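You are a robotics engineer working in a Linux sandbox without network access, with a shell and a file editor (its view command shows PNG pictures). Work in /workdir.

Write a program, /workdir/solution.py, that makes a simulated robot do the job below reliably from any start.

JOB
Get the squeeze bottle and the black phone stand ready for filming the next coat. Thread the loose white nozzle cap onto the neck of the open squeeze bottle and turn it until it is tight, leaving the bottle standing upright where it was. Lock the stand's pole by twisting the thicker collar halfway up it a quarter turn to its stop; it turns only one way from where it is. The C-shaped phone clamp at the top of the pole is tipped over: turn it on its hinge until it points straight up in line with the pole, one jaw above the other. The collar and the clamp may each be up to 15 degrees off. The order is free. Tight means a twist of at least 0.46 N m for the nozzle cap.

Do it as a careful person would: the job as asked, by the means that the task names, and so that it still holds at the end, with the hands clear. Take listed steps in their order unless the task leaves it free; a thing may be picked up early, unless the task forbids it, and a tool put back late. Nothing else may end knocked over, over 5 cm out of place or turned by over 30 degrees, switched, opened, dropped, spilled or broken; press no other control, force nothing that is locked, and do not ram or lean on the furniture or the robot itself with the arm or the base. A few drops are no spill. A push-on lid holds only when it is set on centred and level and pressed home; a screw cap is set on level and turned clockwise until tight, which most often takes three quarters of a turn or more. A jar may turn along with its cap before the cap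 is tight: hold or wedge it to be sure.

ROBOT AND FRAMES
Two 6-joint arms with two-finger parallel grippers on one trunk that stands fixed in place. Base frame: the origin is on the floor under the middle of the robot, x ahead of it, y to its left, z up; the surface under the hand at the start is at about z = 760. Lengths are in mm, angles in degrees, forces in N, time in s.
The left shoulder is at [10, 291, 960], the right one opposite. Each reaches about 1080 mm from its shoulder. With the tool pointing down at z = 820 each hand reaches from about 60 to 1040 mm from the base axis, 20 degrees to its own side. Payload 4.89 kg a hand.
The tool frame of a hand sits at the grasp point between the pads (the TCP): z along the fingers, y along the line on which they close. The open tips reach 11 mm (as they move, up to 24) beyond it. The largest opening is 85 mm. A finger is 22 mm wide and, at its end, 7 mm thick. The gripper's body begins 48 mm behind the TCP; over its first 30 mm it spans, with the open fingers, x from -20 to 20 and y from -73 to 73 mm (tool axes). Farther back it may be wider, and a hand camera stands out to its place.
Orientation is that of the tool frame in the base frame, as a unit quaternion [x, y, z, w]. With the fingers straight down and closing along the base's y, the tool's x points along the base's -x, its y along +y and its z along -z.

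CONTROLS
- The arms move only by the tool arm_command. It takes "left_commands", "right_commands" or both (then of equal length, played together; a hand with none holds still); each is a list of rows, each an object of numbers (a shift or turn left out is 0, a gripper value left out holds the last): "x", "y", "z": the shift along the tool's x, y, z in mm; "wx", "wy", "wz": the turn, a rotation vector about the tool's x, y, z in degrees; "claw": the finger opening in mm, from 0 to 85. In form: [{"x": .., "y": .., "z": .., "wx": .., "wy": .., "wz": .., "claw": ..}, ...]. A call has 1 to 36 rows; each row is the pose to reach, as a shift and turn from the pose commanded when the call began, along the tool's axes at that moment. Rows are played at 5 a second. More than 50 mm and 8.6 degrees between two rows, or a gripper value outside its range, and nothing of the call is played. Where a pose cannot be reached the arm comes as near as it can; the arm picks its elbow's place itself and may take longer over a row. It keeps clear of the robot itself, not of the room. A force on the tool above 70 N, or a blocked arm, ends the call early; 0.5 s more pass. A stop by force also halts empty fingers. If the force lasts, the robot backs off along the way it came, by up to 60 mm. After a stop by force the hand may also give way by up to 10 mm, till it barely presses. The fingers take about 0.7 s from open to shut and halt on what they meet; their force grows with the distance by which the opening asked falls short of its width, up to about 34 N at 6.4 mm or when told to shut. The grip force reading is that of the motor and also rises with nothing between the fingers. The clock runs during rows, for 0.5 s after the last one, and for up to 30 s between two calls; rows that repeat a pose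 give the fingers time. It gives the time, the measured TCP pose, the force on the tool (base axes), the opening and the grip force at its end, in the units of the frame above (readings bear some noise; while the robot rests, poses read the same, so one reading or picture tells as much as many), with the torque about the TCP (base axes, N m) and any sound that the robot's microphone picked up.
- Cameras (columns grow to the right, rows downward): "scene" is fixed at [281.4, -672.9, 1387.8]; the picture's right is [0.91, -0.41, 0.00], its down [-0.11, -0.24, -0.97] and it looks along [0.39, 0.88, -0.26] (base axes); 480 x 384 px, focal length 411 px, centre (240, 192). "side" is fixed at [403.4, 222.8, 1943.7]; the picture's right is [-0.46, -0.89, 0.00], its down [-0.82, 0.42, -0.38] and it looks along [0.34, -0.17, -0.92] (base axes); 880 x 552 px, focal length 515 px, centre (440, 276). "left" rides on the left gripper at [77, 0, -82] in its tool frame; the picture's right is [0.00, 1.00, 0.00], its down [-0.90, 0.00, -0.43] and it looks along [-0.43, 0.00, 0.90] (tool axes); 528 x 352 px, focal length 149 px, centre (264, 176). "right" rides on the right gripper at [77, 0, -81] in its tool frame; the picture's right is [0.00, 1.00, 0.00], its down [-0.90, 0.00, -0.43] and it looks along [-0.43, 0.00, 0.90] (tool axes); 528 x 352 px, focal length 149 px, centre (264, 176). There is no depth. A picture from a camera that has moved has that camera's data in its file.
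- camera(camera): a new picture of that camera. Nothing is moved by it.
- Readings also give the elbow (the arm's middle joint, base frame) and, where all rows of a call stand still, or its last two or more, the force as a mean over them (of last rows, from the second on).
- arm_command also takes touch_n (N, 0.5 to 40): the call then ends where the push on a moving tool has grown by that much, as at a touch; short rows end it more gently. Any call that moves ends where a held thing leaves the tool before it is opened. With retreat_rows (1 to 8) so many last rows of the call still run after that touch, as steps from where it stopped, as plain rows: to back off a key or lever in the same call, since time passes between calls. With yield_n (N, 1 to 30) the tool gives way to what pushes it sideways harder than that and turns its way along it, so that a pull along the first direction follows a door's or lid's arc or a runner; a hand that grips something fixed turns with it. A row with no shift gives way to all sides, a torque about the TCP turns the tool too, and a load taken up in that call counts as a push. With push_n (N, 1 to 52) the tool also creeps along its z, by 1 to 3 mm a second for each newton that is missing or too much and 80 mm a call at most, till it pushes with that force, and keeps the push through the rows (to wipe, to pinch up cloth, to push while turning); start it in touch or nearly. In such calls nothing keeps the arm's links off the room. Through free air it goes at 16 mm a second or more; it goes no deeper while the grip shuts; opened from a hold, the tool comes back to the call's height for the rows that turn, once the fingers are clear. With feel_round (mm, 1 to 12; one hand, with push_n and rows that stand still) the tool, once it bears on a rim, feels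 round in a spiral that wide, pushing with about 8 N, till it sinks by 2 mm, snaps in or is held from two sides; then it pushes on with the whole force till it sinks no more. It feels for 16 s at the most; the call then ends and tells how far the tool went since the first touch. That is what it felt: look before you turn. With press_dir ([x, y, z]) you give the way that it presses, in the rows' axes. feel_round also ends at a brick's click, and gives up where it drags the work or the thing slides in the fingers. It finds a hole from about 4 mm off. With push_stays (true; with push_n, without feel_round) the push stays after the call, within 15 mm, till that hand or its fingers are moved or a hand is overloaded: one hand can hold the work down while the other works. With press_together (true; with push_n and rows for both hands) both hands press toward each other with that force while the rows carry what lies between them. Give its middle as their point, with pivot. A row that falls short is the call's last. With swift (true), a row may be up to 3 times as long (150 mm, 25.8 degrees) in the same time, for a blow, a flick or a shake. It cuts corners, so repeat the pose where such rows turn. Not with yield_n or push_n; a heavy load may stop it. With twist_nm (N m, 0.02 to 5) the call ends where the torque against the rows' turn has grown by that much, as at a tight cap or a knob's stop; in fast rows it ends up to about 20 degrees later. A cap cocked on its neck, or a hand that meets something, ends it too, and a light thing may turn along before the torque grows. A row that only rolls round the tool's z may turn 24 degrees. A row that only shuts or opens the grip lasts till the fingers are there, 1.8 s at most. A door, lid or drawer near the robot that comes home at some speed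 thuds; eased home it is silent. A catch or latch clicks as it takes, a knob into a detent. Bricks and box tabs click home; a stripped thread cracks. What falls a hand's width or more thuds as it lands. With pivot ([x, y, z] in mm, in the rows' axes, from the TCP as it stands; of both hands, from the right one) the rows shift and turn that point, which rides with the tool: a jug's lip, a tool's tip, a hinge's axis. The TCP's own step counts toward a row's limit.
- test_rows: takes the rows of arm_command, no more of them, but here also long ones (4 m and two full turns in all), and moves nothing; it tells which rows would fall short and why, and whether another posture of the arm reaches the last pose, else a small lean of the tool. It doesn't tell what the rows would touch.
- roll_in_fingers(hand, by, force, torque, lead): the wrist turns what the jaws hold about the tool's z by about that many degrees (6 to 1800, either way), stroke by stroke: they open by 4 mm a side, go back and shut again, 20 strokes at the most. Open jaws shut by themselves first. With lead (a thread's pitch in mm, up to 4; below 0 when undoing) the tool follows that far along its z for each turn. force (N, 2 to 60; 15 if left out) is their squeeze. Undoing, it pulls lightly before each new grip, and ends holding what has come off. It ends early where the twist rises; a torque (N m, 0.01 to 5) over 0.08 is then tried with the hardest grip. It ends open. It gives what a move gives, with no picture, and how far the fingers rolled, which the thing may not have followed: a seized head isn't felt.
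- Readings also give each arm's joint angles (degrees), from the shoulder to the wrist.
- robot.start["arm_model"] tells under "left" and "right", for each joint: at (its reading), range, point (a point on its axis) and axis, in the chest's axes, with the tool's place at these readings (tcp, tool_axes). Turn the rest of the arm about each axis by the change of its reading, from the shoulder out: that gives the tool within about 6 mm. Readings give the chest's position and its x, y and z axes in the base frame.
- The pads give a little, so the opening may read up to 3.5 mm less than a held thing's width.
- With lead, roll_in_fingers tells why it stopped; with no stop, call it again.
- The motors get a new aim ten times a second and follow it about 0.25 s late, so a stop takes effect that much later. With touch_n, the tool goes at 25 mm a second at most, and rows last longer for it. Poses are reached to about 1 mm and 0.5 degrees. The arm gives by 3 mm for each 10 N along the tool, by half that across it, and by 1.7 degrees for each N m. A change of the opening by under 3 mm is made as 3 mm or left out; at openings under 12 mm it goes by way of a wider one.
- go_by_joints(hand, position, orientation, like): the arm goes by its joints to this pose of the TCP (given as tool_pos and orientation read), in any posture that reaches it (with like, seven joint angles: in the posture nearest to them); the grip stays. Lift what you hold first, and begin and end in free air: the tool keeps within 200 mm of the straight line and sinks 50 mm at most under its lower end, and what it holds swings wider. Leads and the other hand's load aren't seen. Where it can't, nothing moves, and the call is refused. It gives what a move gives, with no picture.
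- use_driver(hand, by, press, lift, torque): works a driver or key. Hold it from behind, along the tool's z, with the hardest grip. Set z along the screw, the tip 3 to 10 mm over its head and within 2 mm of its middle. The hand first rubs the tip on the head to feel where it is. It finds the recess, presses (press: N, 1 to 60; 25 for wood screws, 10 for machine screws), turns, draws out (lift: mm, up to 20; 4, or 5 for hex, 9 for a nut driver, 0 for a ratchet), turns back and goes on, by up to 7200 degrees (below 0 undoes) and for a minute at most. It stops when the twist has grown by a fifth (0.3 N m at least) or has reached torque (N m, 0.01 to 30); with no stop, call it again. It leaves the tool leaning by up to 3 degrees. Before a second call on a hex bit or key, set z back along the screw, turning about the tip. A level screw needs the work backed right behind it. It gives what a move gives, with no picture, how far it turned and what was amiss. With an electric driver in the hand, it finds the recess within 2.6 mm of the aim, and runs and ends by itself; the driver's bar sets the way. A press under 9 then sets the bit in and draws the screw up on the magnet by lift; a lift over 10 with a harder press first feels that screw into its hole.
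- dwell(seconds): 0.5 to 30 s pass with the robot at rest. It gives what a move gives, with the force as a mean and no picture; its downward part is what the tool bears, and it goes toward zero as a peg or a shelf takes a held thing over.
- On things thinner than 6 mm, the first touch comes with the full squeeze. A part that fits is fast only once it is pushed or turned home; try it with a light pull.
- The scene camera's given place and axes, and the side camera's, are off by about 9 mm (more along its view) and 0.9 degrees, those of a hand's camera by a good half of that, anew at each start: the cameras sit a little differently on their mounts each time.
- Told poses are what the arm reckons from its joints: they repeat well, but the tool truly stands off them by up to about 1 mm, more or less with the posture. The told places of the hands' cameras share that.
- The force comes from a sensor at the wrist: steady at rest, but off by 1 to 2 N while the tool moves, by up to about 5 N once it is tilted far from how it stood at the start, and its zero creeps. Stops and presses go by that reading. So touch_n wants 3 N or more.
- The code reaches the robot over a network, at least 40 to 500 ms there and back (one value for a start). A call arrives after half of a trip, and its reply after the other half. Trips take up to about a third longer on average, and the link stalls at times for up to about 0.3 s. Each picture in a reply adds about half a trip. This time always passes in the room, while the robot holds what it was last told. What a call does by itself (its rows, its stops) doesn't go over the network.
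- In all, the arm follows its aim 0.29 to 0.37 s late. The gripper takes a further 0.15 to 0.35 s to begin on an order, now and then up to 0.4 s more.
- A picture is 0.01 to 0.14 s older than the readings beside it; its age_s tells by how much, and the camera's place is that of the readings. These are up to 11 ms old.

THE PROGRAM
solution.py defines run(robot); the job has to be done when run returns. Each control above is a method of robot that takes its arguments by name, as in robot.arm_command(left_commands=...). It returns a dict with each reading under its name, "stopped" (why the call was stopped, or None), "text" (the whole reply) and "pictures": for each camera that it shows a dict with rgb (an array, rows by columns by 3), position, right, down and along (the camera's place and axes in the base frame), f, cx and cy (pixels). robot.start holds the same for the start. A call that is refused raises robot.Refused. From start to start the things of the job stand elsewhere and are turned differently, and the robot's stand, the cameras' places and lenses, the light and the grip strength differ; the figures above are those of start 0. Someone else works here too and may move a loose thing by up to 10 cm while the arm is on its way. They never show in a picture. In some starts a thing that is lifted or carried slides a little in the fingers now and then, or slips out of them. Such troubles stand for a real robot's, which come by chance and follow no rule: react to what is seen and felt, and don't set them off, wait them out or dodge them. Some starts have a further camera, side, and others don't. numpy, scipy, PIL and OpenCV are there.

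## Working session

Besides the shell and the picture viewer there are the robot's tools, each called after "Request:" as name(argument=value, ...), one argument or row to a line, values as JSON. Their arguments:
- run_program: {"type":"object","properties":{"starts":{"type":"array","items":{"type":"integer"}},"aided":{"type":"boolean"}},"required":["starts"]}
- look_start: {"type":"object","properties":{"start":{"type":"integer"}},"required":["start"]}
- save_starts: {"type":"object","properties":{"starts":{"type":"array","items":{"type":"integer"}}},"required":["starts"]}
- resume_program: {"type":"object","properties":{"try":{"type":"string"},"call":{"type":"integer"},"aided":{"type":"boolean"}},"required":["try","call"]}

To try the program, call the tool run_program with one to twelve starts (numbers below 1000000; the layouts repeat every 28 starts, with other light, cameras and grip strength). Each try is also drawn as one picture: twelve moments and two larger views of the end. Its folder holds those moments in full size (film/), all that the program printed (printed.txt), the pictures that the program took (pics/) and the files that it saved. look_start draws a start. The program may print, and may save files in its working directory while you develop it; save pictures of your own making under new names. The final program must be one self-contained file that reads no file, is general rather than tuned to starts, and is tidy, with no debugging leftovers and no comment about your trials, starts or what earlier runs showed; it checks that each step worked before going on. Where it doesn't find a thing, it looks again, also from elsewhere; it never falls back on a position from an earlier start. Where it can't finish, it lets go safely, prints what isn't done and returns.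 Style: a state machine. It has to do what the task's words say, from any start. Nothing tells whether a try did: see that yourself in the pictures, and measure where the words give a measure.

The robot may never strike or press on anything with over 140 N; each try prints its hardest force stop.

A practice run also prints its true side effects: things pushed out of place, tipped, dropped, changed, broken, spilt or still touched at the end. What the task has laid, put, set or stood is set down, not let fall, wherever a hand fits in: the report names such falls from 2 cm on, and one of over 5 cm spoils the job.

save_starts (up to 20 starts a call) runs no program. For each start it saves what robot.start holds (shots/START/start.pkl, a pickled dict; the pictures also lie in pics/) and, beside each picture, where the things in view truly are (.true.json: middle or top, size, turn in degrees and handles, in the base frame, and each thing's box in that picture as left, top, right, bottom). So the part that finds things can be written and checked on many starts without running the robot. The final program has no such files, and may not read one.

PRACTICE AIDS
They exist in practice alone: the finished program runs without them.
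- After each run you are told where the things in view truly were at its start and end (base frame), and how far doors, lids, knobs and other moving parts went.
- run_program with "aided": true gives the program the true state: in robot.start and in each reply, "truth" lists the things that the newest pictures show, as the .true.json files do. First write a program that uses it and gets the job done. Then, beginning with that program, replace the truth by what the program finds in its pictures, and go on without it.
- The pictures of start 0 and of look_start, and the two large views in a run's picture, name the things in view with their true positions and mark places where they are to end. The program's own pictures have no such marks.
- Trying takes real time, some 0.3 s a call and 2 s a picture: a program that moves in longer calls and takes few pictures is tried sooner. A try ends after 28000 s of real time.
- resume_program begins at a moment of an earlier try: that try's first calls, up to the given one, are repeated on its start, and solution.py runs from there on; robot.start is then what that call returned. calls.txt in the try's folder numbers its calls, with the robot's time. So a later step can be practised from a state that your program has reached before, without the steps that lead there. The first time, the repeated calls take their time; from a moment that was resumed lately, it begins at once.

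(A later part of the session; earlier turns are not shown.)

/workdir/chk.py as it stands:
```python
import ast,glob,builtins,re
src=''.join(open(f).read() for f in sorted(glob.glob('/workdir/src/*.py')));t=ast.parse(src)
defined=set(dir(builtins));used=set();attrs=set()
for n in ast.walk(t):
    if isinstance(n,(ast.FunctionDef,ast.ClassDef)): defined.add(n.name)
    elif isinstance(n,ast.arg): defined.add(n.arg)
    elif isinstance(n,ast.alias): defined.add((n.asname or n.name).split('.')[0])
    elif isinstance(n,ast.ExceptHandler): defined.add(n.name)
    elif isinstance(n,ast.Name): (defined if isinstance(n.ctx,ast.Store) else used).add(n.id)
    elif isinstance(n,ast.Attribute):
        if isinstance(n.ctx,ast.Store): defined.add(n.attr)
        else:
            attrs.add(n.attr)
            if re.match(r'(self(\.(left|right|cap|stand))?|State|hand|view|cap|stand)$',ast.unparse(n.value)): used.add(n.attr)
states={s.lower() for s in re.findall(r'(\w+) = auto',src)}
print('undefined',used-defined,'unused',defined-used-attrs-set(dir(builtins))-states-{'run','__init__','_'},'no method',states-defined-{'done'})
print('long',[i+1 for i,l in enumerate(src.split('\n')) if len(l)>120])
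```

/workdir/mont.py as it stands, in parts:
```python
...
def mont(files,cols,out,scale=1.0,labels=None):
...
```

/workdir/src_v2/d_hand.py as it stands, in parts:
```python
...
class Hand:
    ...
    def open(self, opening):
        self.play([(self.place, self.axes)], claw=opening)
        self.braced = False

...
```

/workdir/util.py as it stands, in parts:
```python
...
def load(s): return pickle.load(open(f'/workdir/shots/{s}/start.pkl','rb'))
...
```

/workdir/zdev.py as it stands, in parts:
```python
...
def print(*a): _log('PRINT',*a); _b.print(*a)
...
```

```bash
cd /workdir && head -c 3000 runs/022_start1125/calls.txt; echo; for s in 1120 1121 1122 1123 1124 1125 1126 1127; do echo == $s; wc -l runs/022_start$s/calls.txt; grep -ci -E "left the|slip|thud|fell" runs/022_start$s/calls.txt; ls runs/022_start$s/pics | grep -c png; done
```

```text
1 3.1 s arm_command
2 3.5 s camera
3 7.5 s arm_command
4 8.0 s camera
5 12.4 s go_by_joints
6 15.2 s arm_command
7 17.9 s arm_command
8 18.3 s camera
9 21.4 s arm_command
10 21.8 s camera
11 28.4 s arm_command
12 31.3 s arm_command
13 33.1 s arm_command
14 34.6 s arm_command
15 37.3 s arm_command
16 37.7 s camera
17 41.0 s arm_command
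18 41.4 s camera
19 44.7 s arm_command
20 45.1 s camera
21 48.6 s arm_command
22 49.0 s camera
23 52.3 s arm_command
24 52.7 s camera
25 54.6 s arm_command
26 58.3 s arm_command
27 60.1 s arm_command
28 60.5 s camera
29 62.7 s arm_command
30 69.4 s arm_command
31 69.8 s camera
32 74.1 s arm_command
33 76.4 s arm_command
34 79.8 s arm_command
35 82.9 s arm_command
36 89.2 s arm_command
37 89.6 s camera
38 90.2 s camera
39 92.8 s arm_command
40 93.2 s camera
41 93.9 s camera
42 96.3 s arm_command
43 96.7 s camera
44 97.3 s camera
45 103.0 s arm_command
46 105.5 s arm_command
47 106.0 s camera
48 108.1 s arm_command
49 109.9 s arm_command
50 113.3 s arm_command
51 119.0 s arm_command
52 121.8 s arm_command
53 128.0 s arm_command
54 130.9 s arm_command
55 132.6 s arm_command
56 134.5 s arm_command
57 137.1 s arm_command
58 139.8 s arm_command
59 146.3 s arm_command
60 147.9 s arm_command
61 151.0 s arm_command
62 154.7 s arm_command
63 157.8 s arm_command
64 159.7 s arm_command
65 163.1 s arm_command
66 165.0 s arm_command
67 166.8 s arm_command
68 167.2 s camera
69 169.4 s arm_command
70 176.1 s arm_command
71 176.5 s camera
72 180.8 s arm_command
73 183.1 s arm_command
74 186.0 s arm_command
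75 187.4 s arm_command
76 188.9 s arm_command
77 192.5 s arm_command
78 194.0 s arm_command
79 197.1 s arm_command
80 197.5 s camera
81 200.8 s arm_command
82 201.2 s camera
83 204.5 s arm_command
84 204.9 s camera
85 208.4 s arm_command
86 208.8 s camera
87 212.1 s arm_command
88 212.6 s camera
89 214.6 s arm_command
90 218.3 s arm_command
91 221.0 s arm_command
92 221.4 s camera
93 229.0 s arm_command
94 231.1 s arm_command
95 237.6 s arm_command
96 238.0 s camera
97 242.2 s arm_command
98 244.8 s arm_command
99 248.2 s arm_command
100 250.3 s arm_command
101 257.0 s arm_command
102 259.4 s arm_command
103 262.7 s arm_command
104 264.6 s arm_command
105 267.9 s arm_command
106 269.6 s arm_command
107 273.1 s arm_command
108 276.3 s arm_command
109 278.2 s arm_command
110 278.6 s camera
111 281.1 s arm_command
112 283.0 s arm_command
113 289.7 s arm_command
114 290.1 s camera
115 294.4 s arm_command
116 296.7 s arm_command
117 300.2 s arm_command
118 302.7 s arm_command
119 305.7 s arm_command
120 312.0 s arm_command
121 312.4 s camera
122 313.0 s camera
123 315.6 s arm_command
124 316.0 s camera
125 316.6 s camera
126 319.0 s arm_command
127 319.4 s camera
128 320.0 s camera
129 325.6 s arm_command
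130 328.1 s arm_command
131 328.5 s camera
132 330.6 s arm_command
133 332.5 s arm_command
134 335.1 s arm_command
135 341.1 s arm_command
136 346.8 s arm_command
137 349.6 s arm_command
138 355.7 s arm_command
139 358.6 s arm_command
== 1120
170 runs/022_start1120/calls.txt
0
40
== 1121
129 runs/022_start1121/calls.txt
0
31
== 1122
127 runs/022_start1122/calls.txt
0
31
== 1123
132 runs/022_start1123/calls.txt
0
33
== 1124
128 runs/022_start1124/calls.txt
0
31
== 1125
255 runs/022_start1125/calls.txt
0
58
== 1126
230 runs/022_start1126/calls.txt
0
56
== 1127
271 runs/022_start1127/calls.txt
0
63
```

```bash
cd /workdir && ls runs/022_start1125/pics | head -130 | tr '\n' ' '; echo; cat runs/022_start1125/pics/$(ls runs/022_start1125/pics | grep json | sed -n 12p); ls; cat build.sh
```

```text
000_left.json 000_left.png 000_right.json 000_right.png 000_scene.json 000_scene.png 000_side.json 000_side.png 002_left.json 002_left.png 005_right.json 005_right.png 010_right.json 010_right.png 013_right.json 013_right.png 021_left.json 021_left.png 024_left.json 024_left.png 026_left.json 026_left.png 029_left.json 029_left.png 031_left.json 031_left.png 037_left.json 037_left.png 041_left.json 041_left.png 050_right.json 050_right.png 051_left.json 051_left.png 053_right.json 053_right.png 054_left.json 054_left.png 057_right.json 057_right.png 058_left.json 058_left.png 062_right.json 062_right.png 090_left.json 090_left.png 094_left.json 094_left.png 105_left.json 105_left.png 107_left.json 107_left.png 109_left.json 109_left.png 112_left.json 112_left.png 114_left.json 114_left.png 119_left.json 119_left.png 124_left.json 124_left.png 140_left.json 140_left.png 145_left.json 145_left.png 154_right.json 154_right.png 155_left.json 155_left.png 157_right.json 157_right.png 158_left.json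 158_left.png 160_right.json 160_right.png 161_left.json 161_left.png 164_right.json 164_right.png 190_left.json 190_left.png 194_left.json 194_left.png 202_right.json 202_right.png 203_left.json 203_left.png 205_right.json 205_right.png 206_left.json 206_left.png 209_right.json 209_right.png 210_left.json 210_left.png 213_right.json 213_right.png 239_right.json 239_right.png 240_left.json 240_left.png 249_right.json 249_right.png 253_right.json 253_right.png 254_left.json 254_left.png 256_right.json 256_right.png 258_right.json 258_right.png 300_right.json 300_right.png 301_left.json 301_left.png 
{"position": [333.0, -160.0, 1079.9], "right": [-0.001, 1.0, 0.0001], "down": [0.901, 0.0009, 0.4338], "along": [0.4338, 0.0005, -0.901], "f": 149.2, "cx": 264.0, "cy": 176.0, "age_s": 0.038}audit.py
ba.py
build.sh
chk.py
dev.py
ed.py
ex1.py
ex2.py
ex3.py
ex4.py
ex5.py
ex6.py
ex7.py
ex8.py
hcock.py
hdrop.py
hdrop2.py
hmat.py
hnear.py
kin.py
lg.sh
lib0.py
lib1.py
mont.py
pics
pr.sh
runs
shots
sm.py
solution.py
src
src_v1
src_v2
start0
summ.py
t1.py
t10.py
t11.py
t12.py
t13.py
t2.py
t3.py
t4.py
t5.py
t6.py
t7.py
t8.py
t9.py
util.py
v
zdev.py
cat src/*.py > solution.py; [ "$1" = dev ] && cat zdev.py $2 >> solution.py; python chk.py; python -c "import solution"; wc -l solution.py
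```

View /workdir/runs/022_start1125/film.png

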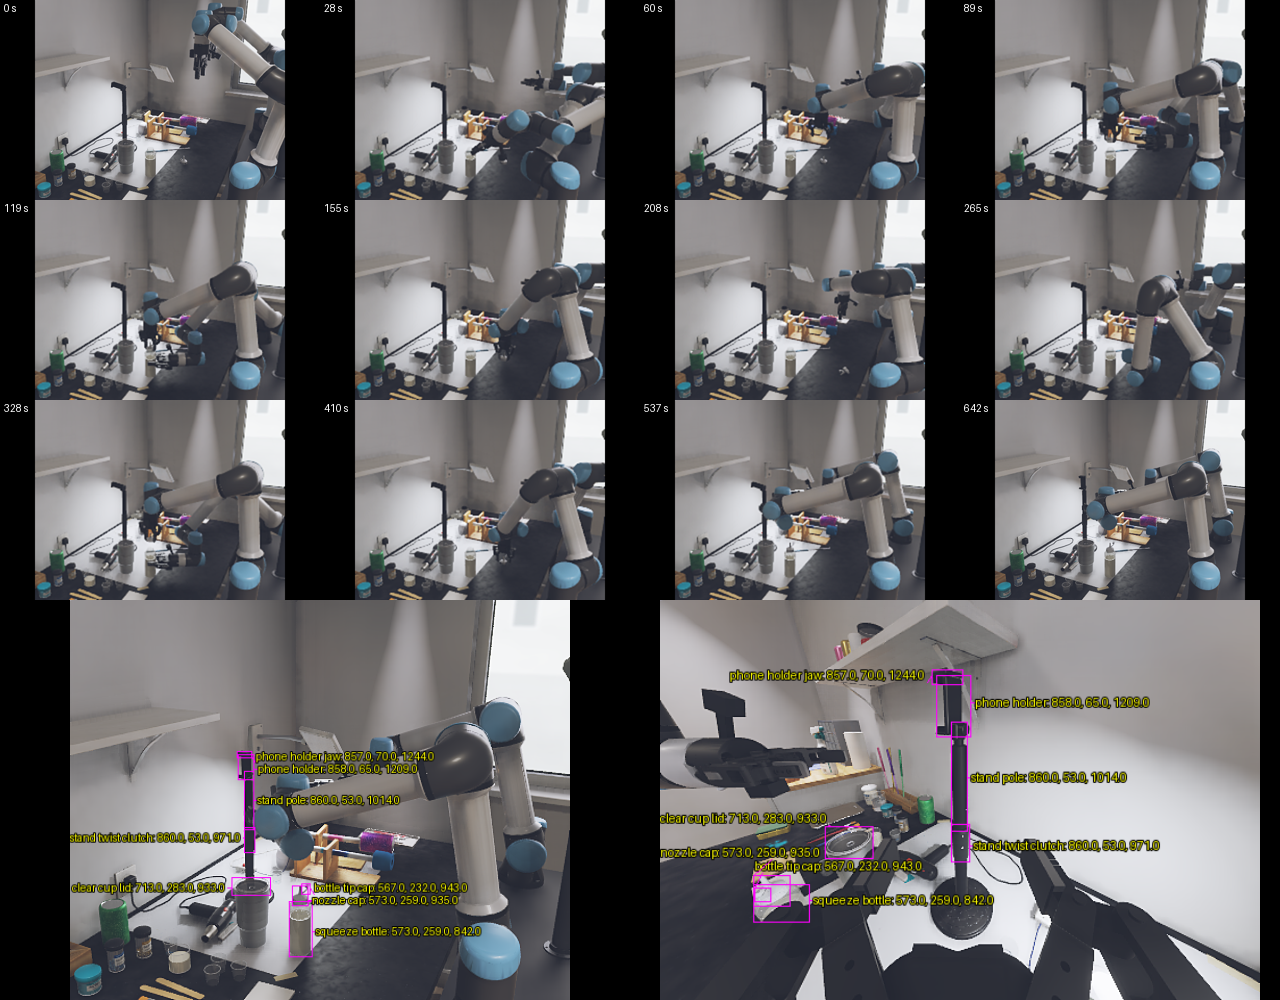

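```bash
cd /workdir && cp solution.py /tmp/solution_clean_022.py && cat zdev.py && cat summ.py lg.sh pr.sh && sh build.sh dev
```

```text
import pickle as _pk, builtins as _b, time as _t, traceback as _tb
np.set_printoptions(precision=1,suppress=True,linewidth=250)
def _log(*a):
    with open('log.txt','a') as f: f.write(' '.join(map(str,a)).replace(', ',',').replace('.0,',',').replace('.0]',']')+'\n')
def print(*a): _log('PRINT',*a); _b.print(*a)
class _Proxy:
    def __init__(s,r):
        s.r=r;s.start=r.start;s.Refused=r.Refused;s.last=r.start;s.n=0;s.calls=0;s.T={t['name']:t for t in r.start.get('truth') or []};s.state='CAL'
        _pk.dump(r.start,open('start.pkl','wb'))
    def camera(s,camera):
        r=s.r.camera(camera=camera);s.n+=1;s.calls+=1
        s.T.update({t['name']:t for t in r.get('truth') or []});T=s.T
        name=f'{s.n:02d}_{camera[0]}_{s.state}'
        _pk.dump(dict(r['pictures'][camera],state={k:v for k,v in s.last.items() if k not in('pictures','truth')},truth=dict(T),mount=_H[camera].mount if camera in _H else None),open(name+'.pkl','wb'))
        _log('PIC',name,[(T[k]['centre'],T[k].get('yaw'),T[k].get('tilt')) for k in('nozzle cap','squeeze bottle') if k in T],[(T[k]['pivot'],T[k]['now']) for k in('stand twist clutch','phone holder') if k in T])
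        return r
    def __getattr__(s,n):
        def f(**k):
            l=s.last=getattr(s.r,n)(**k);s.calls+=1
            h=k.get('hand') or ('left' if 'left_commands' in k else 'right');o='left' if h=='right' else 'right'
            extra=[x[:150] for x in l['text'].split('\n') if not x.startswith(('left','right','time','chest'))]
            _log('  ',s.calls,h[0],l['time'],l[h+'_tool_pos'],'F',l[h+'_force'],'T',l[h+'_wrist_torque'],'w',l[h+'_gripper_width'],l[h+'_grip_force'],'q',[round(a) for a in l[h+'_joint angles']],'| o',l[o+'_force'],l[o+'_wrist_torque'][2],l[o+'_gripper_width'],extra or '')
            return l
        return f
_H={}
def _wrapfind(n):
    g=globals()[n]
    def f(*a,**k):
        t=_t.process_time();r=g(*a,**k)
        _log('FIND',n,((r.middle,round(r.yaw),r.fallen) if isinstance(r,Cap) else getattr(r,'values',r)),round(r.support(),2) if isinstance(r,Fit) else '',_S[:],'%.1fs'%(_t.process_time()-t));_S.clear();return r
    globals()[n]=f
_S=[];_bf=best_fit
def best_fit(fits,least):
    _S.extend(sorted({round(float(f.support()),2) for f in fits})[::-1][:6]);return _bf(fits,least)
for _n in [n for n in list(globals()) if n.startswith('find_') or n=='fit_mount']: _wrapfind(_n)
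_fo=fit_outline
def fit_outline(*a,**k):
    f=_fo(*a,**k)
    if a[4] in (pale_edge,sharp_edge): _S.append(round(float(f.support()),2));_S[:]=sorted(set(_S))[::-1][:4]
    return f
_run=run
def run(robot):
    p=_Proxy(robot);hi=Hand.__init__
    def init(s,r,side,*a): hi(s,r,side,*a);_H[side]=s
    Hand.__init__=init
    def wrapstate(c,n):
        g=getattr(c,n)
        def f(s): p.state=n;_log('STATE',n);return g(s)
        setattr(c,n,f)
    for c in Part.__subclasses__():
        for st in State:
            if hasattr(c,st.name.lower()): wrapstate(c,st.name.lower())
    if 'hook' in globals(): hook(p)
    try: _run(p)
    except Exception: _log(_tb.format_exc());raise
import json,glob,pickle,numpy as np
for s in range(40):
    th={}
    for f in glob.glob(f'shots/{s}/pics/*.true.json'):
        for t in json.load(open(f))['things']: th[t['name']]=t
    d=pickle.load(open(f'shots/{s}/start.pkl','rb'))
    print(s,list(d['pictures']),d['left_tool_pos'],d['right_tool_pos'],d['chest position'], d['pictures']['scene']['position'], d['pictures'].get('side',{}).get('position'))
    for n,t in sorted(th.items()):
        print('    ',n,{k:v for k,v in t.items() if k not in('name','box','moves')})
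# lg.sh run pattern nlines [occurrence]
grep -m${4:-1} -A$3 "$2" runs/$1/log.txt | tail -$(($3+1)) | sed -E 's/q \[[^]]*\] //; s/; the commanded pose[^]]*//; s/the force on the tool changed by as much as was asked/TOUCH/; s/ \[\(\[8[0-9]+,[-0-9]+,971.*//; s/ \((left|right) hand\)//; s/stopped in row/@/' | cut -c1-${W:-260}
cat $(ls -d runs/* | sort -V | tail -${1:-1} | head -1)/log.txt
undefined set() unused set() no method set()
long []
1279 solution.py
```

Request:
run_program(
  starts=[1120,1125,1126,1127],
)

```text
start 1120: the program ran to its end; ended at 357 s after 166 calls; force stops 0; side effects: none; picture: runs/023_start1120/film.png
truly, at the start (base frame, mm): squeeze bottle middle [606.0, 199.0, 842.0], turned -114.0 degrees; stand twist clutch middle [862.0, 53.0, 971.0], turned to 90.0 degrees (shut 0.0, open 90.0); phone holder middle [880.0, 64.0, 1189.0], turned to 80.0 degrees (shut 0.0, open 80.0)
truly, at the end (base frame, mm): squeeze bottle middle [606.0, 199.0, 842.0], turned -114.0 degrees; stand twist clutch middle [860.0, 53.0, 971.0], turned to 0.0 degrees (shut 0.0, open 90.0); phone holder middle [858.0, 65.0, 1208.0], turned to 0.0 degrees (shut 0.0, open 80.0); clear cup lid middle [713.0, 283.0, 933.0], turned -90.0 degrees; bottle tip cap middle [609.0, 227.0, 944.0], turned to 73.1 degrees (shut 0.0, open 100.0); stand pole middle [860.0, 53.0, 1013.0], slid to 0.9 (shut 0.0, open 130.0); phone holder jaw middle [858.0, 70.0, 1243.0], slid to -0.0 (shut 0.0, open 28.0); nozzle cap middle [606.0, 199.0, 935.0], turned -83.0 degrees; crumpled paper scrap middle [726.0, 251.0, 889.0], turned -29.0 degrees; crumpled paper scrap middle [701.0, 249.0, 888.0], turned -118.0 degrees; crumpled paper scrap middle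 [682.0, 269.0, 891.0], turned -8.0 degrees; crumpled paper scrap middle [742.0, 267.0, 888.0], turned -20.0 degrees; crumpled paper scrap middle [685.0, 290.0, 891.0], turned -54.0 degrees; crumpled paper scrap middle [701.0, 305.0, 892.0], turned 116.0 degrees; crumpled paper scrap middle [714.0, 247.0, 875.0], turned 99.0 degrees; crumpled paper scrap middle [725.0, 308.0, 888.0], turned -142.0 degrees
truly, parts that move: stand twist clutch turns from 0 (shut) to 90 (open) degrees: 90 at the start, -0 to 90 on the way, 0 at the end; phone holder turns from 0 (shut) to 80 (open) degrees: 80 at the start, -0 to 80 on the way, 0 at the end; bottle tip cap turns from 0 (shut) to 100 (open) degrees: 72 at the start, 72 to 73.1 on the way, 73.1 at the end; left turner arm turns from 0 (shut) to 360 (open) degrees: 0 at the start, 0 to 0 on the way, 0 at the end; right turner arm turns from 0 (shut) to 360 (open) degrees: -0 at the start, -0 to -0 on the way, -0 at the end; stand pole slides from 0 (shut) to 130 (open) mm: 0.1 at the start, -0 to 1.3 on the way, 0.9 at the end; work lamp head turns from 0 (shut) to 45 (open) degrees: 0 at the start, 0 to 0 on the way, 0 at the end; phone holder jaw slides from 0 (shut) to 28 (open) mm: -0 at the start, -0 to -0 on the way, -0 at the end
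The cap is tight: 0.74 N m after 355 degrees.
The collar is at its stop after 97 degrees, and the clamp is 1 degrees off the pole.

start 1125: the program ran to its end; ended at 302 s after 128 calls; force stops 0; side effects: none; picture: runs/023_start1125/film.png
truly, at the start (base frame, mm): squeeze bottle middle [573.0, 254.0, 842.0], turned -173.0 degrees; stand twist clutch middle [862.0, 53.0, 971.0], turned to 90.0 degrees (shut 0.0, open 90.0); phone holder middle [880.0, 64.0, 1189.0], turned to 80.0 degrees (shut 0.0, open 80.0)
truly, at the end (base frame, mm): squeeze bottle middle [572.0, 256.0, 842.0], turned -175.0 degrees; stand twist clutch middle [860.0, 53.0, 971.0], turned to 2.3 degrees (shut 0.0, open 90.0); phone holder middle [857.0, 64.0, 1208.0], turned to 0.1 degrees (shut 0.0, open 80.0); clear cup lid middle [713.0, 283.0, 933.0], turned -90.0 degrees; stand pole middle [859.0, 53.0, 1013.0], slid to 0.9 (shut 0.0, open 130.0); phone holder jaw middle [857.0, 69.0, 1243.0], slid to -0.0 (shut 0.0, open 28.0); bottle tip cap middle [577.0, 283.0, 944.0], turned to 72.6 degrees (shut 0.0, open 100.0); nozzle cap middle [572.0, 256.0, 935.0], turned -86.0 degrees; crumpled paper scrap middle [726.0, 251.0, 889.0], turned -29.0 degrees; crumpled paper scrap middle [701.0, 249.0, 888.0], turned -118.0 degrees; crumpled paper scrap middle [682.0, 269.0, 891.0], turned -8.0 degrees; crumpled paper scrap middle [742.0, 267.0, 888.0], turned -20.0 degrees; crumpled paper scrap middle [685.0, 290.0, 891.0], turned -54.0 degrees; crumpled paper scrap middle [701.0, 305.0, 892.0], turned 116.0 degrees; crumpled paper scrap middle [689.0, 259.0, 878.0], turned -124.0 degrees; crumpled paper scrap middle [714.0, 247.0, 875.0], turned 99.0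 degrees
truly, parts that move: stand twist clutch turns from 0 (shut) to 90 (open) degrees: 90 at the start, 1.1 to 90 on the way, 2.3 at the end; phone holder turns from 0 (shut) to 80 (open) degrees: 80 at the start, -0 to 80 on the way, 0.1 at the end; left turner arm turns from 0 (shut) to 360 (open) degrees: 0 at the start, 0 to 0 on the way, 0 at the end; right turner arm turns from 0 (shut) to 360 (open) degrees: -0 at the start, -0 to -0 on the way, -0 at the end; bottle tip cap turns from 0 (shut) to 100 (open) degrees: 72 at the start, 72 to 72.6 on the way, 72.6 at the end; stand pole slides from 0 (shut) to 130 (open) mm: 0.1 at the start, 0 to 1.4 on the way, 0.9 at the end; work lamp head turns from 0 (shut) to 45 (open) degrees: 0 at the start, 0 to 0 on the way, 0 at the end; phone holder jaw slides from 0 (shut) to 28 (open) mm: -0 at the start, -0 to -0 on the way, -0 at the end
The cap is tight: 0.82 N m after 359 degrees.
The collar is at its stop after 93 degrees, and the clamp is 0 degrees off the pole.

start 1126: the program ran to its end; ended at 258 s after 128 calls; force stops 0; side effects: none; picture: runs/023_start1126/film.png
truly, at the start (base frame, mm): squeeze bottle middle [693.0, 119.0, 842.0], turned -49.0 degrees; stand twist clutch middle [862.0, 53.0, 971.0], turned to 90.0 degrees (shut 0.0, open 90.0); phone holder middle [880.0, 64.0, 1189.0], turned to 80.0 degrees (shut 0.0, open 80.0)
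truly, at the end (base frame, mm): squeeze bottle middle [693.0, 118.0, 842.0], turned -48.0 degrees; stand twist clutch middle [861.0, 53.0, 971.0], turned to 0.0 degrees (shut 0.0, open 90.0); phone holder middle [858.0, 64.0, 1208.0], turned to -0.0 degrees (shut 0.0, open 80.0); bottle tip cap middle [697.0, 145.0, 944.0], turned to 72.6 degrees (shut 0.0, open 100.0); clear cup lid middle [713.0, 283.0, 933.0], turned -90.0 degrees; stand pole middle [860.0, 53.0, 1014.0], slid to 1.2 (shut 0.0, open 130.0); phone holder jaw middle [858.0, 69.0, 1244.0], slid to -0.0 (shut 0.0, open 28.0); nozzle cap middle [693.0, 118.0, 935.0], turned -83.0 degrees; crumpled paper scrap middle [726.0, 251.0, 889.0], turned -29.0 degrees; crumpled paper scrap middle [701.0, 249.0, 888.0], turned -118.0 degrees; crumpled paper scrap middle [682.0, 269.0, 891.0], turned -8.0 degrees; crumpled paper scrap middle [742.0, 267.0, 888.0], turned -20.0 degrees; crumpled paper scrap middle [685.0, 290.0, 891.0], turned -54.0 degrees; crumpled paper scrap middle [701.0, 305.0, 892.0], turned 116.0 degrees; crumpled paper scrap middle [689.0, 259.0, 878.0], turned -124.0 degrees; crumpled paper scrap middle [714.0, 247.0, 875.0], turned 99.0 degrees
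truly, parts that move: stand twist clutch turns from 0 (shut) to 90 (open) degrees: 90 at the start, -0 to 90 on the way, 0 at the end; phone holder turns from 0 (shut) to 80 (open) degrees: 80 at the start, -0 to 80 on the way, -0 at the end; left turner arm turns from 0 (shut) to 360 (open) degrees: 0 at the start, 0 to 0 on the way, 0 at the end; right turner arm turns from 0 (shut) to 360 (open) degrees: -0 at the start, -0 to -0 on the way, -0 at the end; bottle tip cap turns from 0 (shut) to 100 (open) degrees: 72 at the start, 72 to 72.6 on the way, 72.6 at the end; stand pole slides from 0 (shut) to 130 (open) mm: 0.1 at the start, 0 to 1.7 on the way, 1.2 at the end; work lamp head turns from 0 (shut) to 45 (open) degrees: 0 at the start, 0 to 0 on the way, 0 at the end; phone holder jaw slides from 0 (shut) to 28 (open) mm: -0 at the start, -0 to -0 on the way, -0 at the end
The cap is tight: 0.75 N m after 355 degrees.
The collar is at its stop after 104 degrees, and the clamp is 1 degrees off the pole.

start 1127: the program ran to its end; ended at 288 s after 128 calls; force stops 0; side effects: none; picture: runs/023_start1127/film.png
truly, at the start (base frame, mm): squeeze bottle middle [658.0, 72.0, 842.0], turned -95.0 degrees; stand twist clutch middle [862.0, -47.0, 971.0], turned to 90.0 degrees (shut 0.0, open 90.0); phone holder middle [880.0, -36.0, 1189.0], turned to 80.0 degrees (shut 0.0, open 80.0)
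truly, at the end (base frame, mm): squeeze bottle middle [659.0, 70.0, 842.0], turned -99.0 degrees; stand twist clutch middle [862.0, -49.0, 971.0], turned to 0.2 degrees (shut 0.0, open 90.0); phone holder middle [859.0, -37.0, 1207.0], turned to 0.0 degrees (shut 0.0, open 80.0); bottle tip cap middle [662.0, 97.0, 944.0], turned to 72.6 degrees (shut 0.0, open 100.0); clear cup lid middle [713.0, 183.0, 933.0], turned -90.0 degrees; nozzle cap middle [659.0, 70.0, 935.0], turned -84.0 degrees; stand pole middle [861.0, -49.0, 1013.0], slid to -0.0 (shut 0.0, open 130.0); phone holder jaw middle [859.0, -32.0, 1243.0], slid to -0.0 (shut 0.0, open 28.0); crumpled paper scrap middle [726.0, 151.0, 889.0], turned -29.0 degrees; crumpled paper scrap middle [701.0, 149.0, 888.0], turned -118.0 degrees; crumpled paper scrap middle [682.0, 169.0, 891.0], turned -8.0 degrees; crumpled paper scrap middle [742.0, 167.0, 888.0], turned -20.0 degrees; crumpled paper scrap middle [685.0, 190.0, 891.0], turned -54.0 degrees; crumpled paper scrap middle [701.0, 205.0, 892.0], turned 116.0 degrees; crumpled paper scrap middle [689.0, 159.0, 878.0], turned -124.0 degrees; crumpled paper scrap middle [714.0, 147.0, 875.0], turned 99.0 degrees
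truly, parts that move: stand twist clutch turns from 0 (shut) to 90 (open) degrees: 90 at the start, -0 to 90 on the way, 0.2 at the end; phone holder turns from 0 (shut) to 80 (open) degrees: 80 at the start, -0 to 80 on the way, 0 at the end; left turner arm turns from 0 (shut) to 360 (open) degrees: 0 at the start, 0 to 0 on the way, 0 at the end; bottle tip cap turns from 0 (shut) to 100 (open) degrees: 72 at the start, 72 to 72.6 on the way, 72.6 at the end; right turner arm turns from 0 (shut) to 360 (open) degrees: -0 at the start, -0 to -0 on the way, -0 at the end; work lamp head turns from 0 (shut) to 45 (open) degrees: 0 at the start, 0 to 0 on the way, 0 at the end; stand pole slides from 0 (shut) to 130 (open) mm: 0.1 at the start, -0 to 0.4 on the way, -0 at the end; phone holder jaw slides from 0 (shut) to 28 (open) mm: -0 at the start, -0 to -0 on the way, -0 at the end
The cap is tight: 0.76 N m after 355 degrees.
The collar is at its stop after 103 degrees, and the clamp is 0 degrees off the pole.
```

```bash
cd /workdir && grep STATE runs/023_start1120/log.txt | awk '{print $2}' | tr '\n' ' '; echo; grep -n -E "left the tool|thud" runs/023_start1120/log.txt | cut -c1-330; for s in 1120 1125 1126 1127; do echo == $s; python - <<E
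import json,glob
out=[]
for f in sorted(glob.glob('runs/022_start$s/pics/*.json')):
    d=json.load(open(f)); n=f.split('/')[-1][:-5]
    if n.startswith('000'): continue
    out.append(n[:5]+str([round(v) for v in d['position']]).replace(' ',''))
print(' '.join(out))
E
done; cat mont.py
```

```text
find_bottle find_cap view_cap pick_cap carry_cap hold_bottle seat_cap start_thread put_cap_back view_cap pick_cap carry_cap hold_bottle seat_cap start_thread regrip_cap screw_cap tighten_cap release_bottle face_stand find_stand view_stand hold_collar hold_clamp raise_clamp lock_collar lock_collar lock_collar release_stand view_stand 
== 1120
002_l[345,298,1102] 005_r[352,-256,1104] 010_r[486,-122,1110] 013_r[363,93,1071] 021_l[333,291,1082] 024_l[554,240,1082] 026_l[553,-1,1080] 029_l[333,-159,1082] 031_l[363,70,1082] 036_l[456,38,1047] 040_l[451,-27,926] 049_r[401,82,1038] 050_l[604,121,1072] 052_r[406,83,928] 053_l[604,121,1072] 056_r[461,117,929] 057_l[605,121,1072] 061_r[534,159,928] 089_l[451,38,1047] 093_l[455,-27,926] 100_r[403,84,1038] 101_l[606,121,1072] 104_r[404,82,928] 105_l[606,121,1072] 107_r[462,117,928] 108_l[606,121,1072] 112_r[535,158,928] 142_r[421,94,928] 143_l[618,274,1102] 153_r[488,-170,1209] 156_r[656,-131,1199] 157_l[654,271,1218] 160_r[660,11,1118] 162_r[733,27,1099] 206_r[651,-135,1199] 207_l[649,267,1219]
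== 1125
002_l[344,298,1104] 005_r[352,-256,1105] 010_r[486,-120,1111] 013_r[364,92,1072] 021_l[333,289,1082] 024_l[554,240,1081] 026_l[553,0,1083] 029_l[333,-160,1080] 031_l[364,69,1081] 037_l[455,38,1046] 041_l[453,-28,926] 050_r[374,140,1036] 051_l[575,178,1071] 053_r[370,138,929] 054_l[575,178,1071] 057_r[427,171,928] 058_l[575,178,1071] 062_r[501,214,928] 090_l[451,37,1047] 094_l[454,-30,926] 105_l[334,290,1081] 107_l[554,240,1081] 109_l[553,0,1083] 112_l[334,-160,1081] 114_l[364,69,1081] 119_l[301,98,1047] 124_l[353,193,896] 140_l[450,38,1047] 145_l[395,-8,926] 154_r[373,141,1038] 155_l[574,179,1072] 157_r[370,140,928] 158_l[574,179,1072] 160_r[427,173,928] 161_l[574,179,1072] 164_r[500,217,928] 190_l[451,37,1046] 194_l[458,-24,926] 202_r[372,143,1038] 203_l[574,180,1072] 205_r[370,141,929] 206_l[574,180,1072] 209_r[426,174,928] 210_l[574,180,1072] 213_r[500,217,928] 239_r[389,154,928] 240_l[575,333,1102] 249_r[490,-169,1207] 253_r[664,-129,1199] 254_l[662,272,1218] 256_r[659,9,1119] 258_r[731,25,1099] 300_r[649,-136,1199] 301_l[647,264,1218]
== 1126
002_l[344,297,1104] 005_r[352,-255,1105] 010_r[486,-121,1111] 012_r[365,93,1071] 021_l[333,289,1082] 024_l[553,240,1081] 026_l[553,-1,1081] 029_l[334,-161,1082] 031_l[364,69,1082] 036_l[449,38,1047] 040_l[452,-30,926] 052_l[332,289,1082] 054_l[554,239,1081] 057_l[553,-1,1083] 059_l[333,-160,1081] 062_l[363,69,1082] 067_l[435,-138,1046] 072_l[471,-199,926] 079_l[434,-144,1047] 085_l[397,-65,926] 096_l[334,289,1080] 098_l[553,239,1081] 101_l[553,-1,1083] 103_l[333,-159,1082] 105_l[364,69,1082] 110_l[680,28,1047] 116_l[669,33,1046] 123_l[333,289,1080] 125_l[553,240,1082] 127_l[552,0,1082] 129_l[334,-162,1083] 132_l[363,69,1081] 136_l[240,22,1046] 141_l[176,-38,895] 158_l[449,36,1046] 162_l[393,-16,926] 171_r[492,5,1037] 172_l[694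,43,1072] 174_r[492,3,928] 175_l[694,42,1072] 177_r[547,38,928] 178_l[694,42,1072] 181_r[622,79,929] 207_r[511,16,929] 208_l[688,196,1101] 217_r[490,-170,1208] 221_r[660,-130,1200] 222_l[656,269,1218] 224_r[659,10,1119] 226_r[732,25,1099] 270_r[650,-136,1199] 271_l[646,264,1219]
== 1127
002_l[344,298,1104] 005_r[353,-256,1104] 010_r[487,-121,1110] 013_r[366,92,1072] 021_l[333,290,1081] 024_l[552,240,1082] 026_l[553,0,1081] 029_l[333,-160,1081] 031_l[362,70,1081] 037_l[448,-62,1046] 041_l[449,-129,927] 053_l[333,290,1082] 056_l[552,240,1082] 059_l[552,0,1082] 061_l[333,-159,1081] 064_l[364,70,1081] 069_l[404,-206,1045] 075_l[370,-97,896] 089_l[332,290,1080] 091_l[553,240,1080] 093_l[554,-1,1082] 096_l[333,-160,1081] 098_l[363,70,1082] 103_l[395,-212,1047] 108_l[338,-121,895] 125_l[449,-64,1046] 130_l[524,-60,926] 141_l[332,290,1080] 143_l[552,240,1081] 145_l[554,0,1082] 148_l[333,-160,1081] 150_l[363,69,1082] 154_l[564,-96,1047] 159_l[622,-17,896] 175_l[332,290,1082] 177_l[553,240,1082] 180_l[552,1,1082] 182_l[333,-160,1081] 184_l[363,70,1083] 188_l[454,-132,1046] 193_l[469,-213,895] 208_l[449,-64,1046] 213_l[397,-114,926] 221_r[461,-40,1038] 222_l[659,-1,1073] 224_r[459,-44,928] 225_l[659,-1,1073] 227_r[515,-13,928] 228_l[659,-1,1073] 231_r[589,30,928] 257_r[476,-33,928] 258_l[651,145,1102] 266_r[490,-171,1206] 270_r[666,-232,1199] 271_l[660,169,1218] 273_r[663,-91,1119] 275_r[734,-76,1099] 317_r[654,-236,1200] 318_l[647,165,1217]
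import sys,cv2,numpy as np
def mont(files,cols,out,scale=1.0,labels=None):
    ims=[cv2.imread(f) if isinstance(f,str) else f for f in files]
    if scale!=1: ims=[cv2.resize(i,None,fx=scale,fy=scale,interpolation=cv2.INTER_AREA if scale<1 else cv2.INTER_CUBIC) for i in ims]
    h=max(i.shape[0] for i in ims);w=max(i.shape[1] for i in ims)
    rows=(len(ims)+cols-1)//cols
    M=np.zeros((rows*h,cols*w,3),np.uint8)
    for k,i in enumerate(ims):
        i=i.copy()
        if labels: cv2.putText(i,str(labels[k]),(4,16),0,0.55,(0,255,255),2)
        M[k//cols*h:k//cols*h+i.shape[0],k%cols*w:k%cols*w+i.shape[1]]=i
    cv2.imwrite(out,M)
```

```bash
cd /workdir && W=330 sh lg.sh 023_start1120 "STATE pick_cap" 52; echo ......; W=330 sh lg.sh 023_start1120 "STATE seat_cap" 12 2
```

```text
STATE pick_cap
   29 l 54.2 [450.3,49.5,964.2] F [-0.4,0.6,-0.3] T [-0.09,-0.04,0.01] w 62.4 0.1 | o [0.8,-0.7,-1.1] 0.13 85.2 
   30 l 60.5 [450.5,49.3,844.7] F [0.1,-0.1,0] T [0.02,0.02,0.01] w 62.4 0.0 | o [0.7,-0.8,-1.3] 0.15 85.2 
PIC 11_l_pick_cap [] []
   32 l 64.6 [451.3,48.9,784.7] F [-0.2,0,0] T [-0.01,-0.01,0.01] w 62.4 0.0 | o [0.9,-0.5,-1.4] 0.11 85.2 
   33 l 66.7 [451.2,48.9,784.7] F [-0.2,-0.2,0.5] T [0.03,-0.01,0.01] w 42.0 33.4 | o [1,-0.7,-1.3] 0.13 85.2 
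STATE carry_cap
   34 l 69.9 [451.2,49.6,990.3] F [0.1,0.2,-0.7] T [-0.02,0.03,-0.02] w 42.0 33.4 | o [0.3,-1,-1.2] 0.18 85.2 
   35 l 72.6 [603.8,198.4,988.8] F [-0.5,-0.6,-0.4] T [0.07,-0.07,0] w 42.0 33.9 | o [0.8,-0.6,-1.5] 0.12 85.2 
STATE hold_bottle
   36 r 78.2 [474.9,123,958.6] F [1.4,-0.9,-1.2] T [0.11,-0.24,0.22] w 85.2 0.0 | o [-0.1,-0.6,-0.3] 0.0 42.0 
PIC 12_r_hold_bottle [] []
PIC 13_l_hold_bottle [] []
FIND find_bottle [605.6 199.5 760. ]  [0.97,0.73,0.72,0.57,0.49,0.44,0.4] 0.3s
   39 r 80.8 [475.3,124.4,850.4] F [0.7,-0.4,-0.9] T [0.1,-0.2,0.12] w 85.2 0.1 | o [-0.2,-0.5,-0.3] 0.01 42.0 
PIC 14_r_hold_bottle [] []
PIC 15_l_hold_bottle [] []
FIND find_bottle [605.6 199.8 760. ]  [0.8,0.77,0.74,0.71,0.33,0.31] 0.3s
   42 r 83.3 [532,157.3,850.3] F [1,-0.4,-1.6] T [0.13,-0.29,0.12] w 85.2 0.0 | o [-0.2,-0.4,0] 0.0 42.0 
PIC 16_r_hold_bottle [] []
PIC 17_l_hold_bottle [] []
FIND find_bottle [607.4 199.4 760. ]  [0.84,0.82,0.81,0.8,0.73,0.71] 0.3s
   45 r 88.9 [606.9,199.7,849.6] F [0.7,-0.4,-1.1] T [0.09,-0.23,0.1] w 85.2 0.1 | o [-0.3,-0.7,-0.4] 0.0 42.0 
   46 r 91.2 [607,199.5,849.6] F [0.9,-0.5,-1.4] T [0.13,-0.27,0.09] w 60.4 33.1 | o [-0.3,-0.2,-0.4] 0.01 42.0 
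PIC 18_r_hold_bottle [] []
FIND find_seam [605.8 199.5 760. ]  [0.89,0.51] 0.1s
STATE seat_cap
   48 l 93.2 [606.2,199.6,962.4] F [-0.1,-0.3,-0.1] T [0.04,-0.01,0.01] w 42.0 33.8 | o [0.8,-0.8,-1] 0.18 60.4 
   49 l 94.6 [605.9,198.4,954.9] F [0.1,-0.4,0.2] T [0.06,0.03,0.02] w 42.0 33.2 | o [0.8,-0.7,-1.3] 0.12 60.4 
   50 l 97.8 [606,198.5,937.9] F [0,-0.3,0.8] T [0.04,-0.01,0.01] w 42.0 33.3 | o [0.5,0.1,-1.2] 0.07 60.4 ["@ 13: TOUCH]
STATE start_thread
   51 l 103.2 [606.2,199.1,937.9] F [-1.4,0.3,3.6] T [0.04,0.01,0.01] w 42.0 33.6 | o [1.7,-1.3,-0.9] 0.15 60.4 
   52 l 105.9 [605.8,199,944.5] F [-0.1,-0.5,-1] T [0.07,-0.02,-0.01] w 42.0 33.5 | o [0.8,-0.7,-1] 0.19 60.4 
   53 l 111.7 [606.3,199.3,944.4] F [0.1,-0.1,-0.2] T [0.01,0.03,0] w 42.0 33.2 | o [0.8,-0.6,-0.9] 0.12 60.4 
   54 l 114.3 [606.1,198.9,953.7] F [0.1,0.1,-1.2] T [-0.01,0.02,-0.01] w 42.0 33.8 | o [0.8,-0.7,-1.5] 0.13 60.4 
STATE put_cap_back
   55 l 115.8 [605.9,199.2,987.4] F [-0.3,-0.1,-0.9] T [0.02,-0.03,-0.02] w 42.0 33.5 | o [0.8,-0.7,-1.4] 0.14 60.4 
   56 r 117.4 [607,199.6,849.6] F [1,-0.7,-1.3] T [0.12,-0.24,0.16] w 85.2 0.0 | o [0,0,-0.9] -0.01 42.0 
   57 r 119.8 [519.5,149.2,849.5] F [1.4,-0.7,-1.5] T [0.14,-0.26,0.18] w 85.2 0.1 | o [-0.1,-0.1,-1.2] -0.01 42.0 
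   58 r 122.3 [519.6,148.9,980.7] F [0.7,-0.4,-1.5] T [0.12,-0.27,0.08] w 85.2 0.1 | o [-0.2,-0.1,-1.1] -0.01 42.0 
   59 r 128.1 [499.4,-480.3,1149.1] F [0.8,0.3,-1.9] T [0.03,-0.37,-0.02] w 85.2 0.2 | o [0.1,-0.3,-0.9] 0.0 42.0 
   60 l 129.6 [606,199,987.3] F [0.1,0.1,-0.8] T [0,0.02,0] w 42.0 33.5 | o [0.8,-0.1,-1.7] 0.05 85.2 
   61 l 132.2 [450.7,49.2,989.8] F [0.4,-0.1,-0.2] T [0.02,0.07,0] w 42.0 33.2 | o [0.8,0,-1.8] 0.03 85.2 
   62 l 135.6 [449.6,49.5,804.9] F [0.1,0,-0.2] T [0,0.02,0.02] w 42.0 33.3 | o [0.8,-0.3,-1.9] 0.08 85.2 
   63 l 138.7 [450,48.9,782.4] F [0,-0.4,0.7] T [0.04,0.01,0.02] w 42.0 33.7 | o [0.6,-0.2,-1.7] 0.06 85.2 ["@ 12: TOUCH]
   64 l 140.1 [450,48.8,782.4] F [-0.2,-0.1,0] T [0.02,-0.03,0.02] w 74.8 0.1 | o [0.8,-0.1,-1.7] 0.04 85.2 
   65 l 143.3 [450.1,49.1,990.4] F [-0.1,-0.7,-0.6] T [0.1,0,-0.01] w 75.1 0.1 | o [0.3,-0.2,-2] 0.06 85.2 
STATE view_cap
   66 l 144.7 [450,49.1,990.2] F [0.5,-0.1,-0.9] T [0.03,0.07,-0.02] w 85.2 0.0 | o [0.8,-0.2,-1.9] 0.06 85.2 
   67 l 146.3 [451,114.1,964.6] F [0.2,-0.4,-0.3] T [0.06,0.04,0] w 85.2 0.1 | o [0.5,-0.1,-1.7] 0.04 85.2 
PIC 19_l_view_cap [] []
FIND find_tether 75  [1] 0.0s
FIND find_cap (array([450.7, 46.8,767. ]),75,False)  [] 0.0s
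......
STATE seat_cap
   88 l 187.3 [605.6,199.3,962.4] F [0,-0.3,-0.2] T [0.06,0,0.01] w 42.0 33.7 | o [0.6,-0.5,-0.9] 0.1 60.4 
   89 l 188.8 [606.3,199.1,954.6] F [0,-0.3,0] T [0.04,0,0.01] w 42.0 33.6 | o [0.6,-0.8,-1.1] 0.13 60.4 
   90 l 191.8 [606.2,199.1,939.6] F [-0.3,-0.6,0.3] T [0.03,-0.03,0.01] w 42.0 33.5 | o [0.1,0.2,-1] 0.13 60.4 ["@ 12: TOUCH]
STATE start_thread
   91 l 197.2 [606.2,199.4,938] F [-0.6,-0.4,4.6] T [0.06,0.09,0.04] w 42.0 33.3 | o [1.3,-0.4,-0.9] 0.15 60.4 
   92 l 199.1 [606.2,199.6,938.1] F [0.2,-0.3,-2.3] T [0.04,0.15,0.02] w 42.0 33.4 | o [1.1,-0.4,-1.1] 0.12 60.4 ["@ 6: TOUCH]
   93 l 200.3 [606.5,199.5,938.5] F [-0.7,0.1,-2.4] T [0.03,0.08,0.02] w 42.0 33.5 | o [1.9,-1,-0.9] 0.18 60.4 
STATE regrip_cap
   94 l 201.7 [606.4,199.6,939.5] F [0,-0.1,-0.2] T [0.01,0.01,0] w 55.9 0.1 | o [1.5,-0.6,-0.6] 0.16 60.4 
   95 l 203.3 [606.3,199.7,990.5] F [-0.2,-0.3,-0.6] T [0.05,-0.03,-0.01] w 55.9 0.2 | o [1.3,-0.3,-0.4] 0.13 60.4 
   96 l 209.0 [606.5,199.6,990.1] F [-0.1,-0.3,-0.1] T [0.04,-0.01,0] w 55.9 0.0 | o [0.9,-0.5,-0.7] 0.13 60.4 
   97 l 210.2 [606.6,199.6,985] F [-0.1,-0.1,-0.2] T [0.02,0,0] w 55.9 0.1 | o [1.1,-0.4,-0.4] 0.13 60.4 
```

```bash
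cd /workdir && python - <<E
from mont import mont
fs=[('1125','058'),('1125','161'),('1125','210'),('1125','119'),('1126','067'),('1126','136'),('1127','069'),('1127','103'),('1127','154'),('1127','188'),('1120','057'),('1120','108')]
mont([f'runs/022_start{s}/pics/{n}_left.png' for s,n in fs],3,'v/m022.png',0.9,[s+' '+n for s,n in fs])
E
```

```text
(no output)
```

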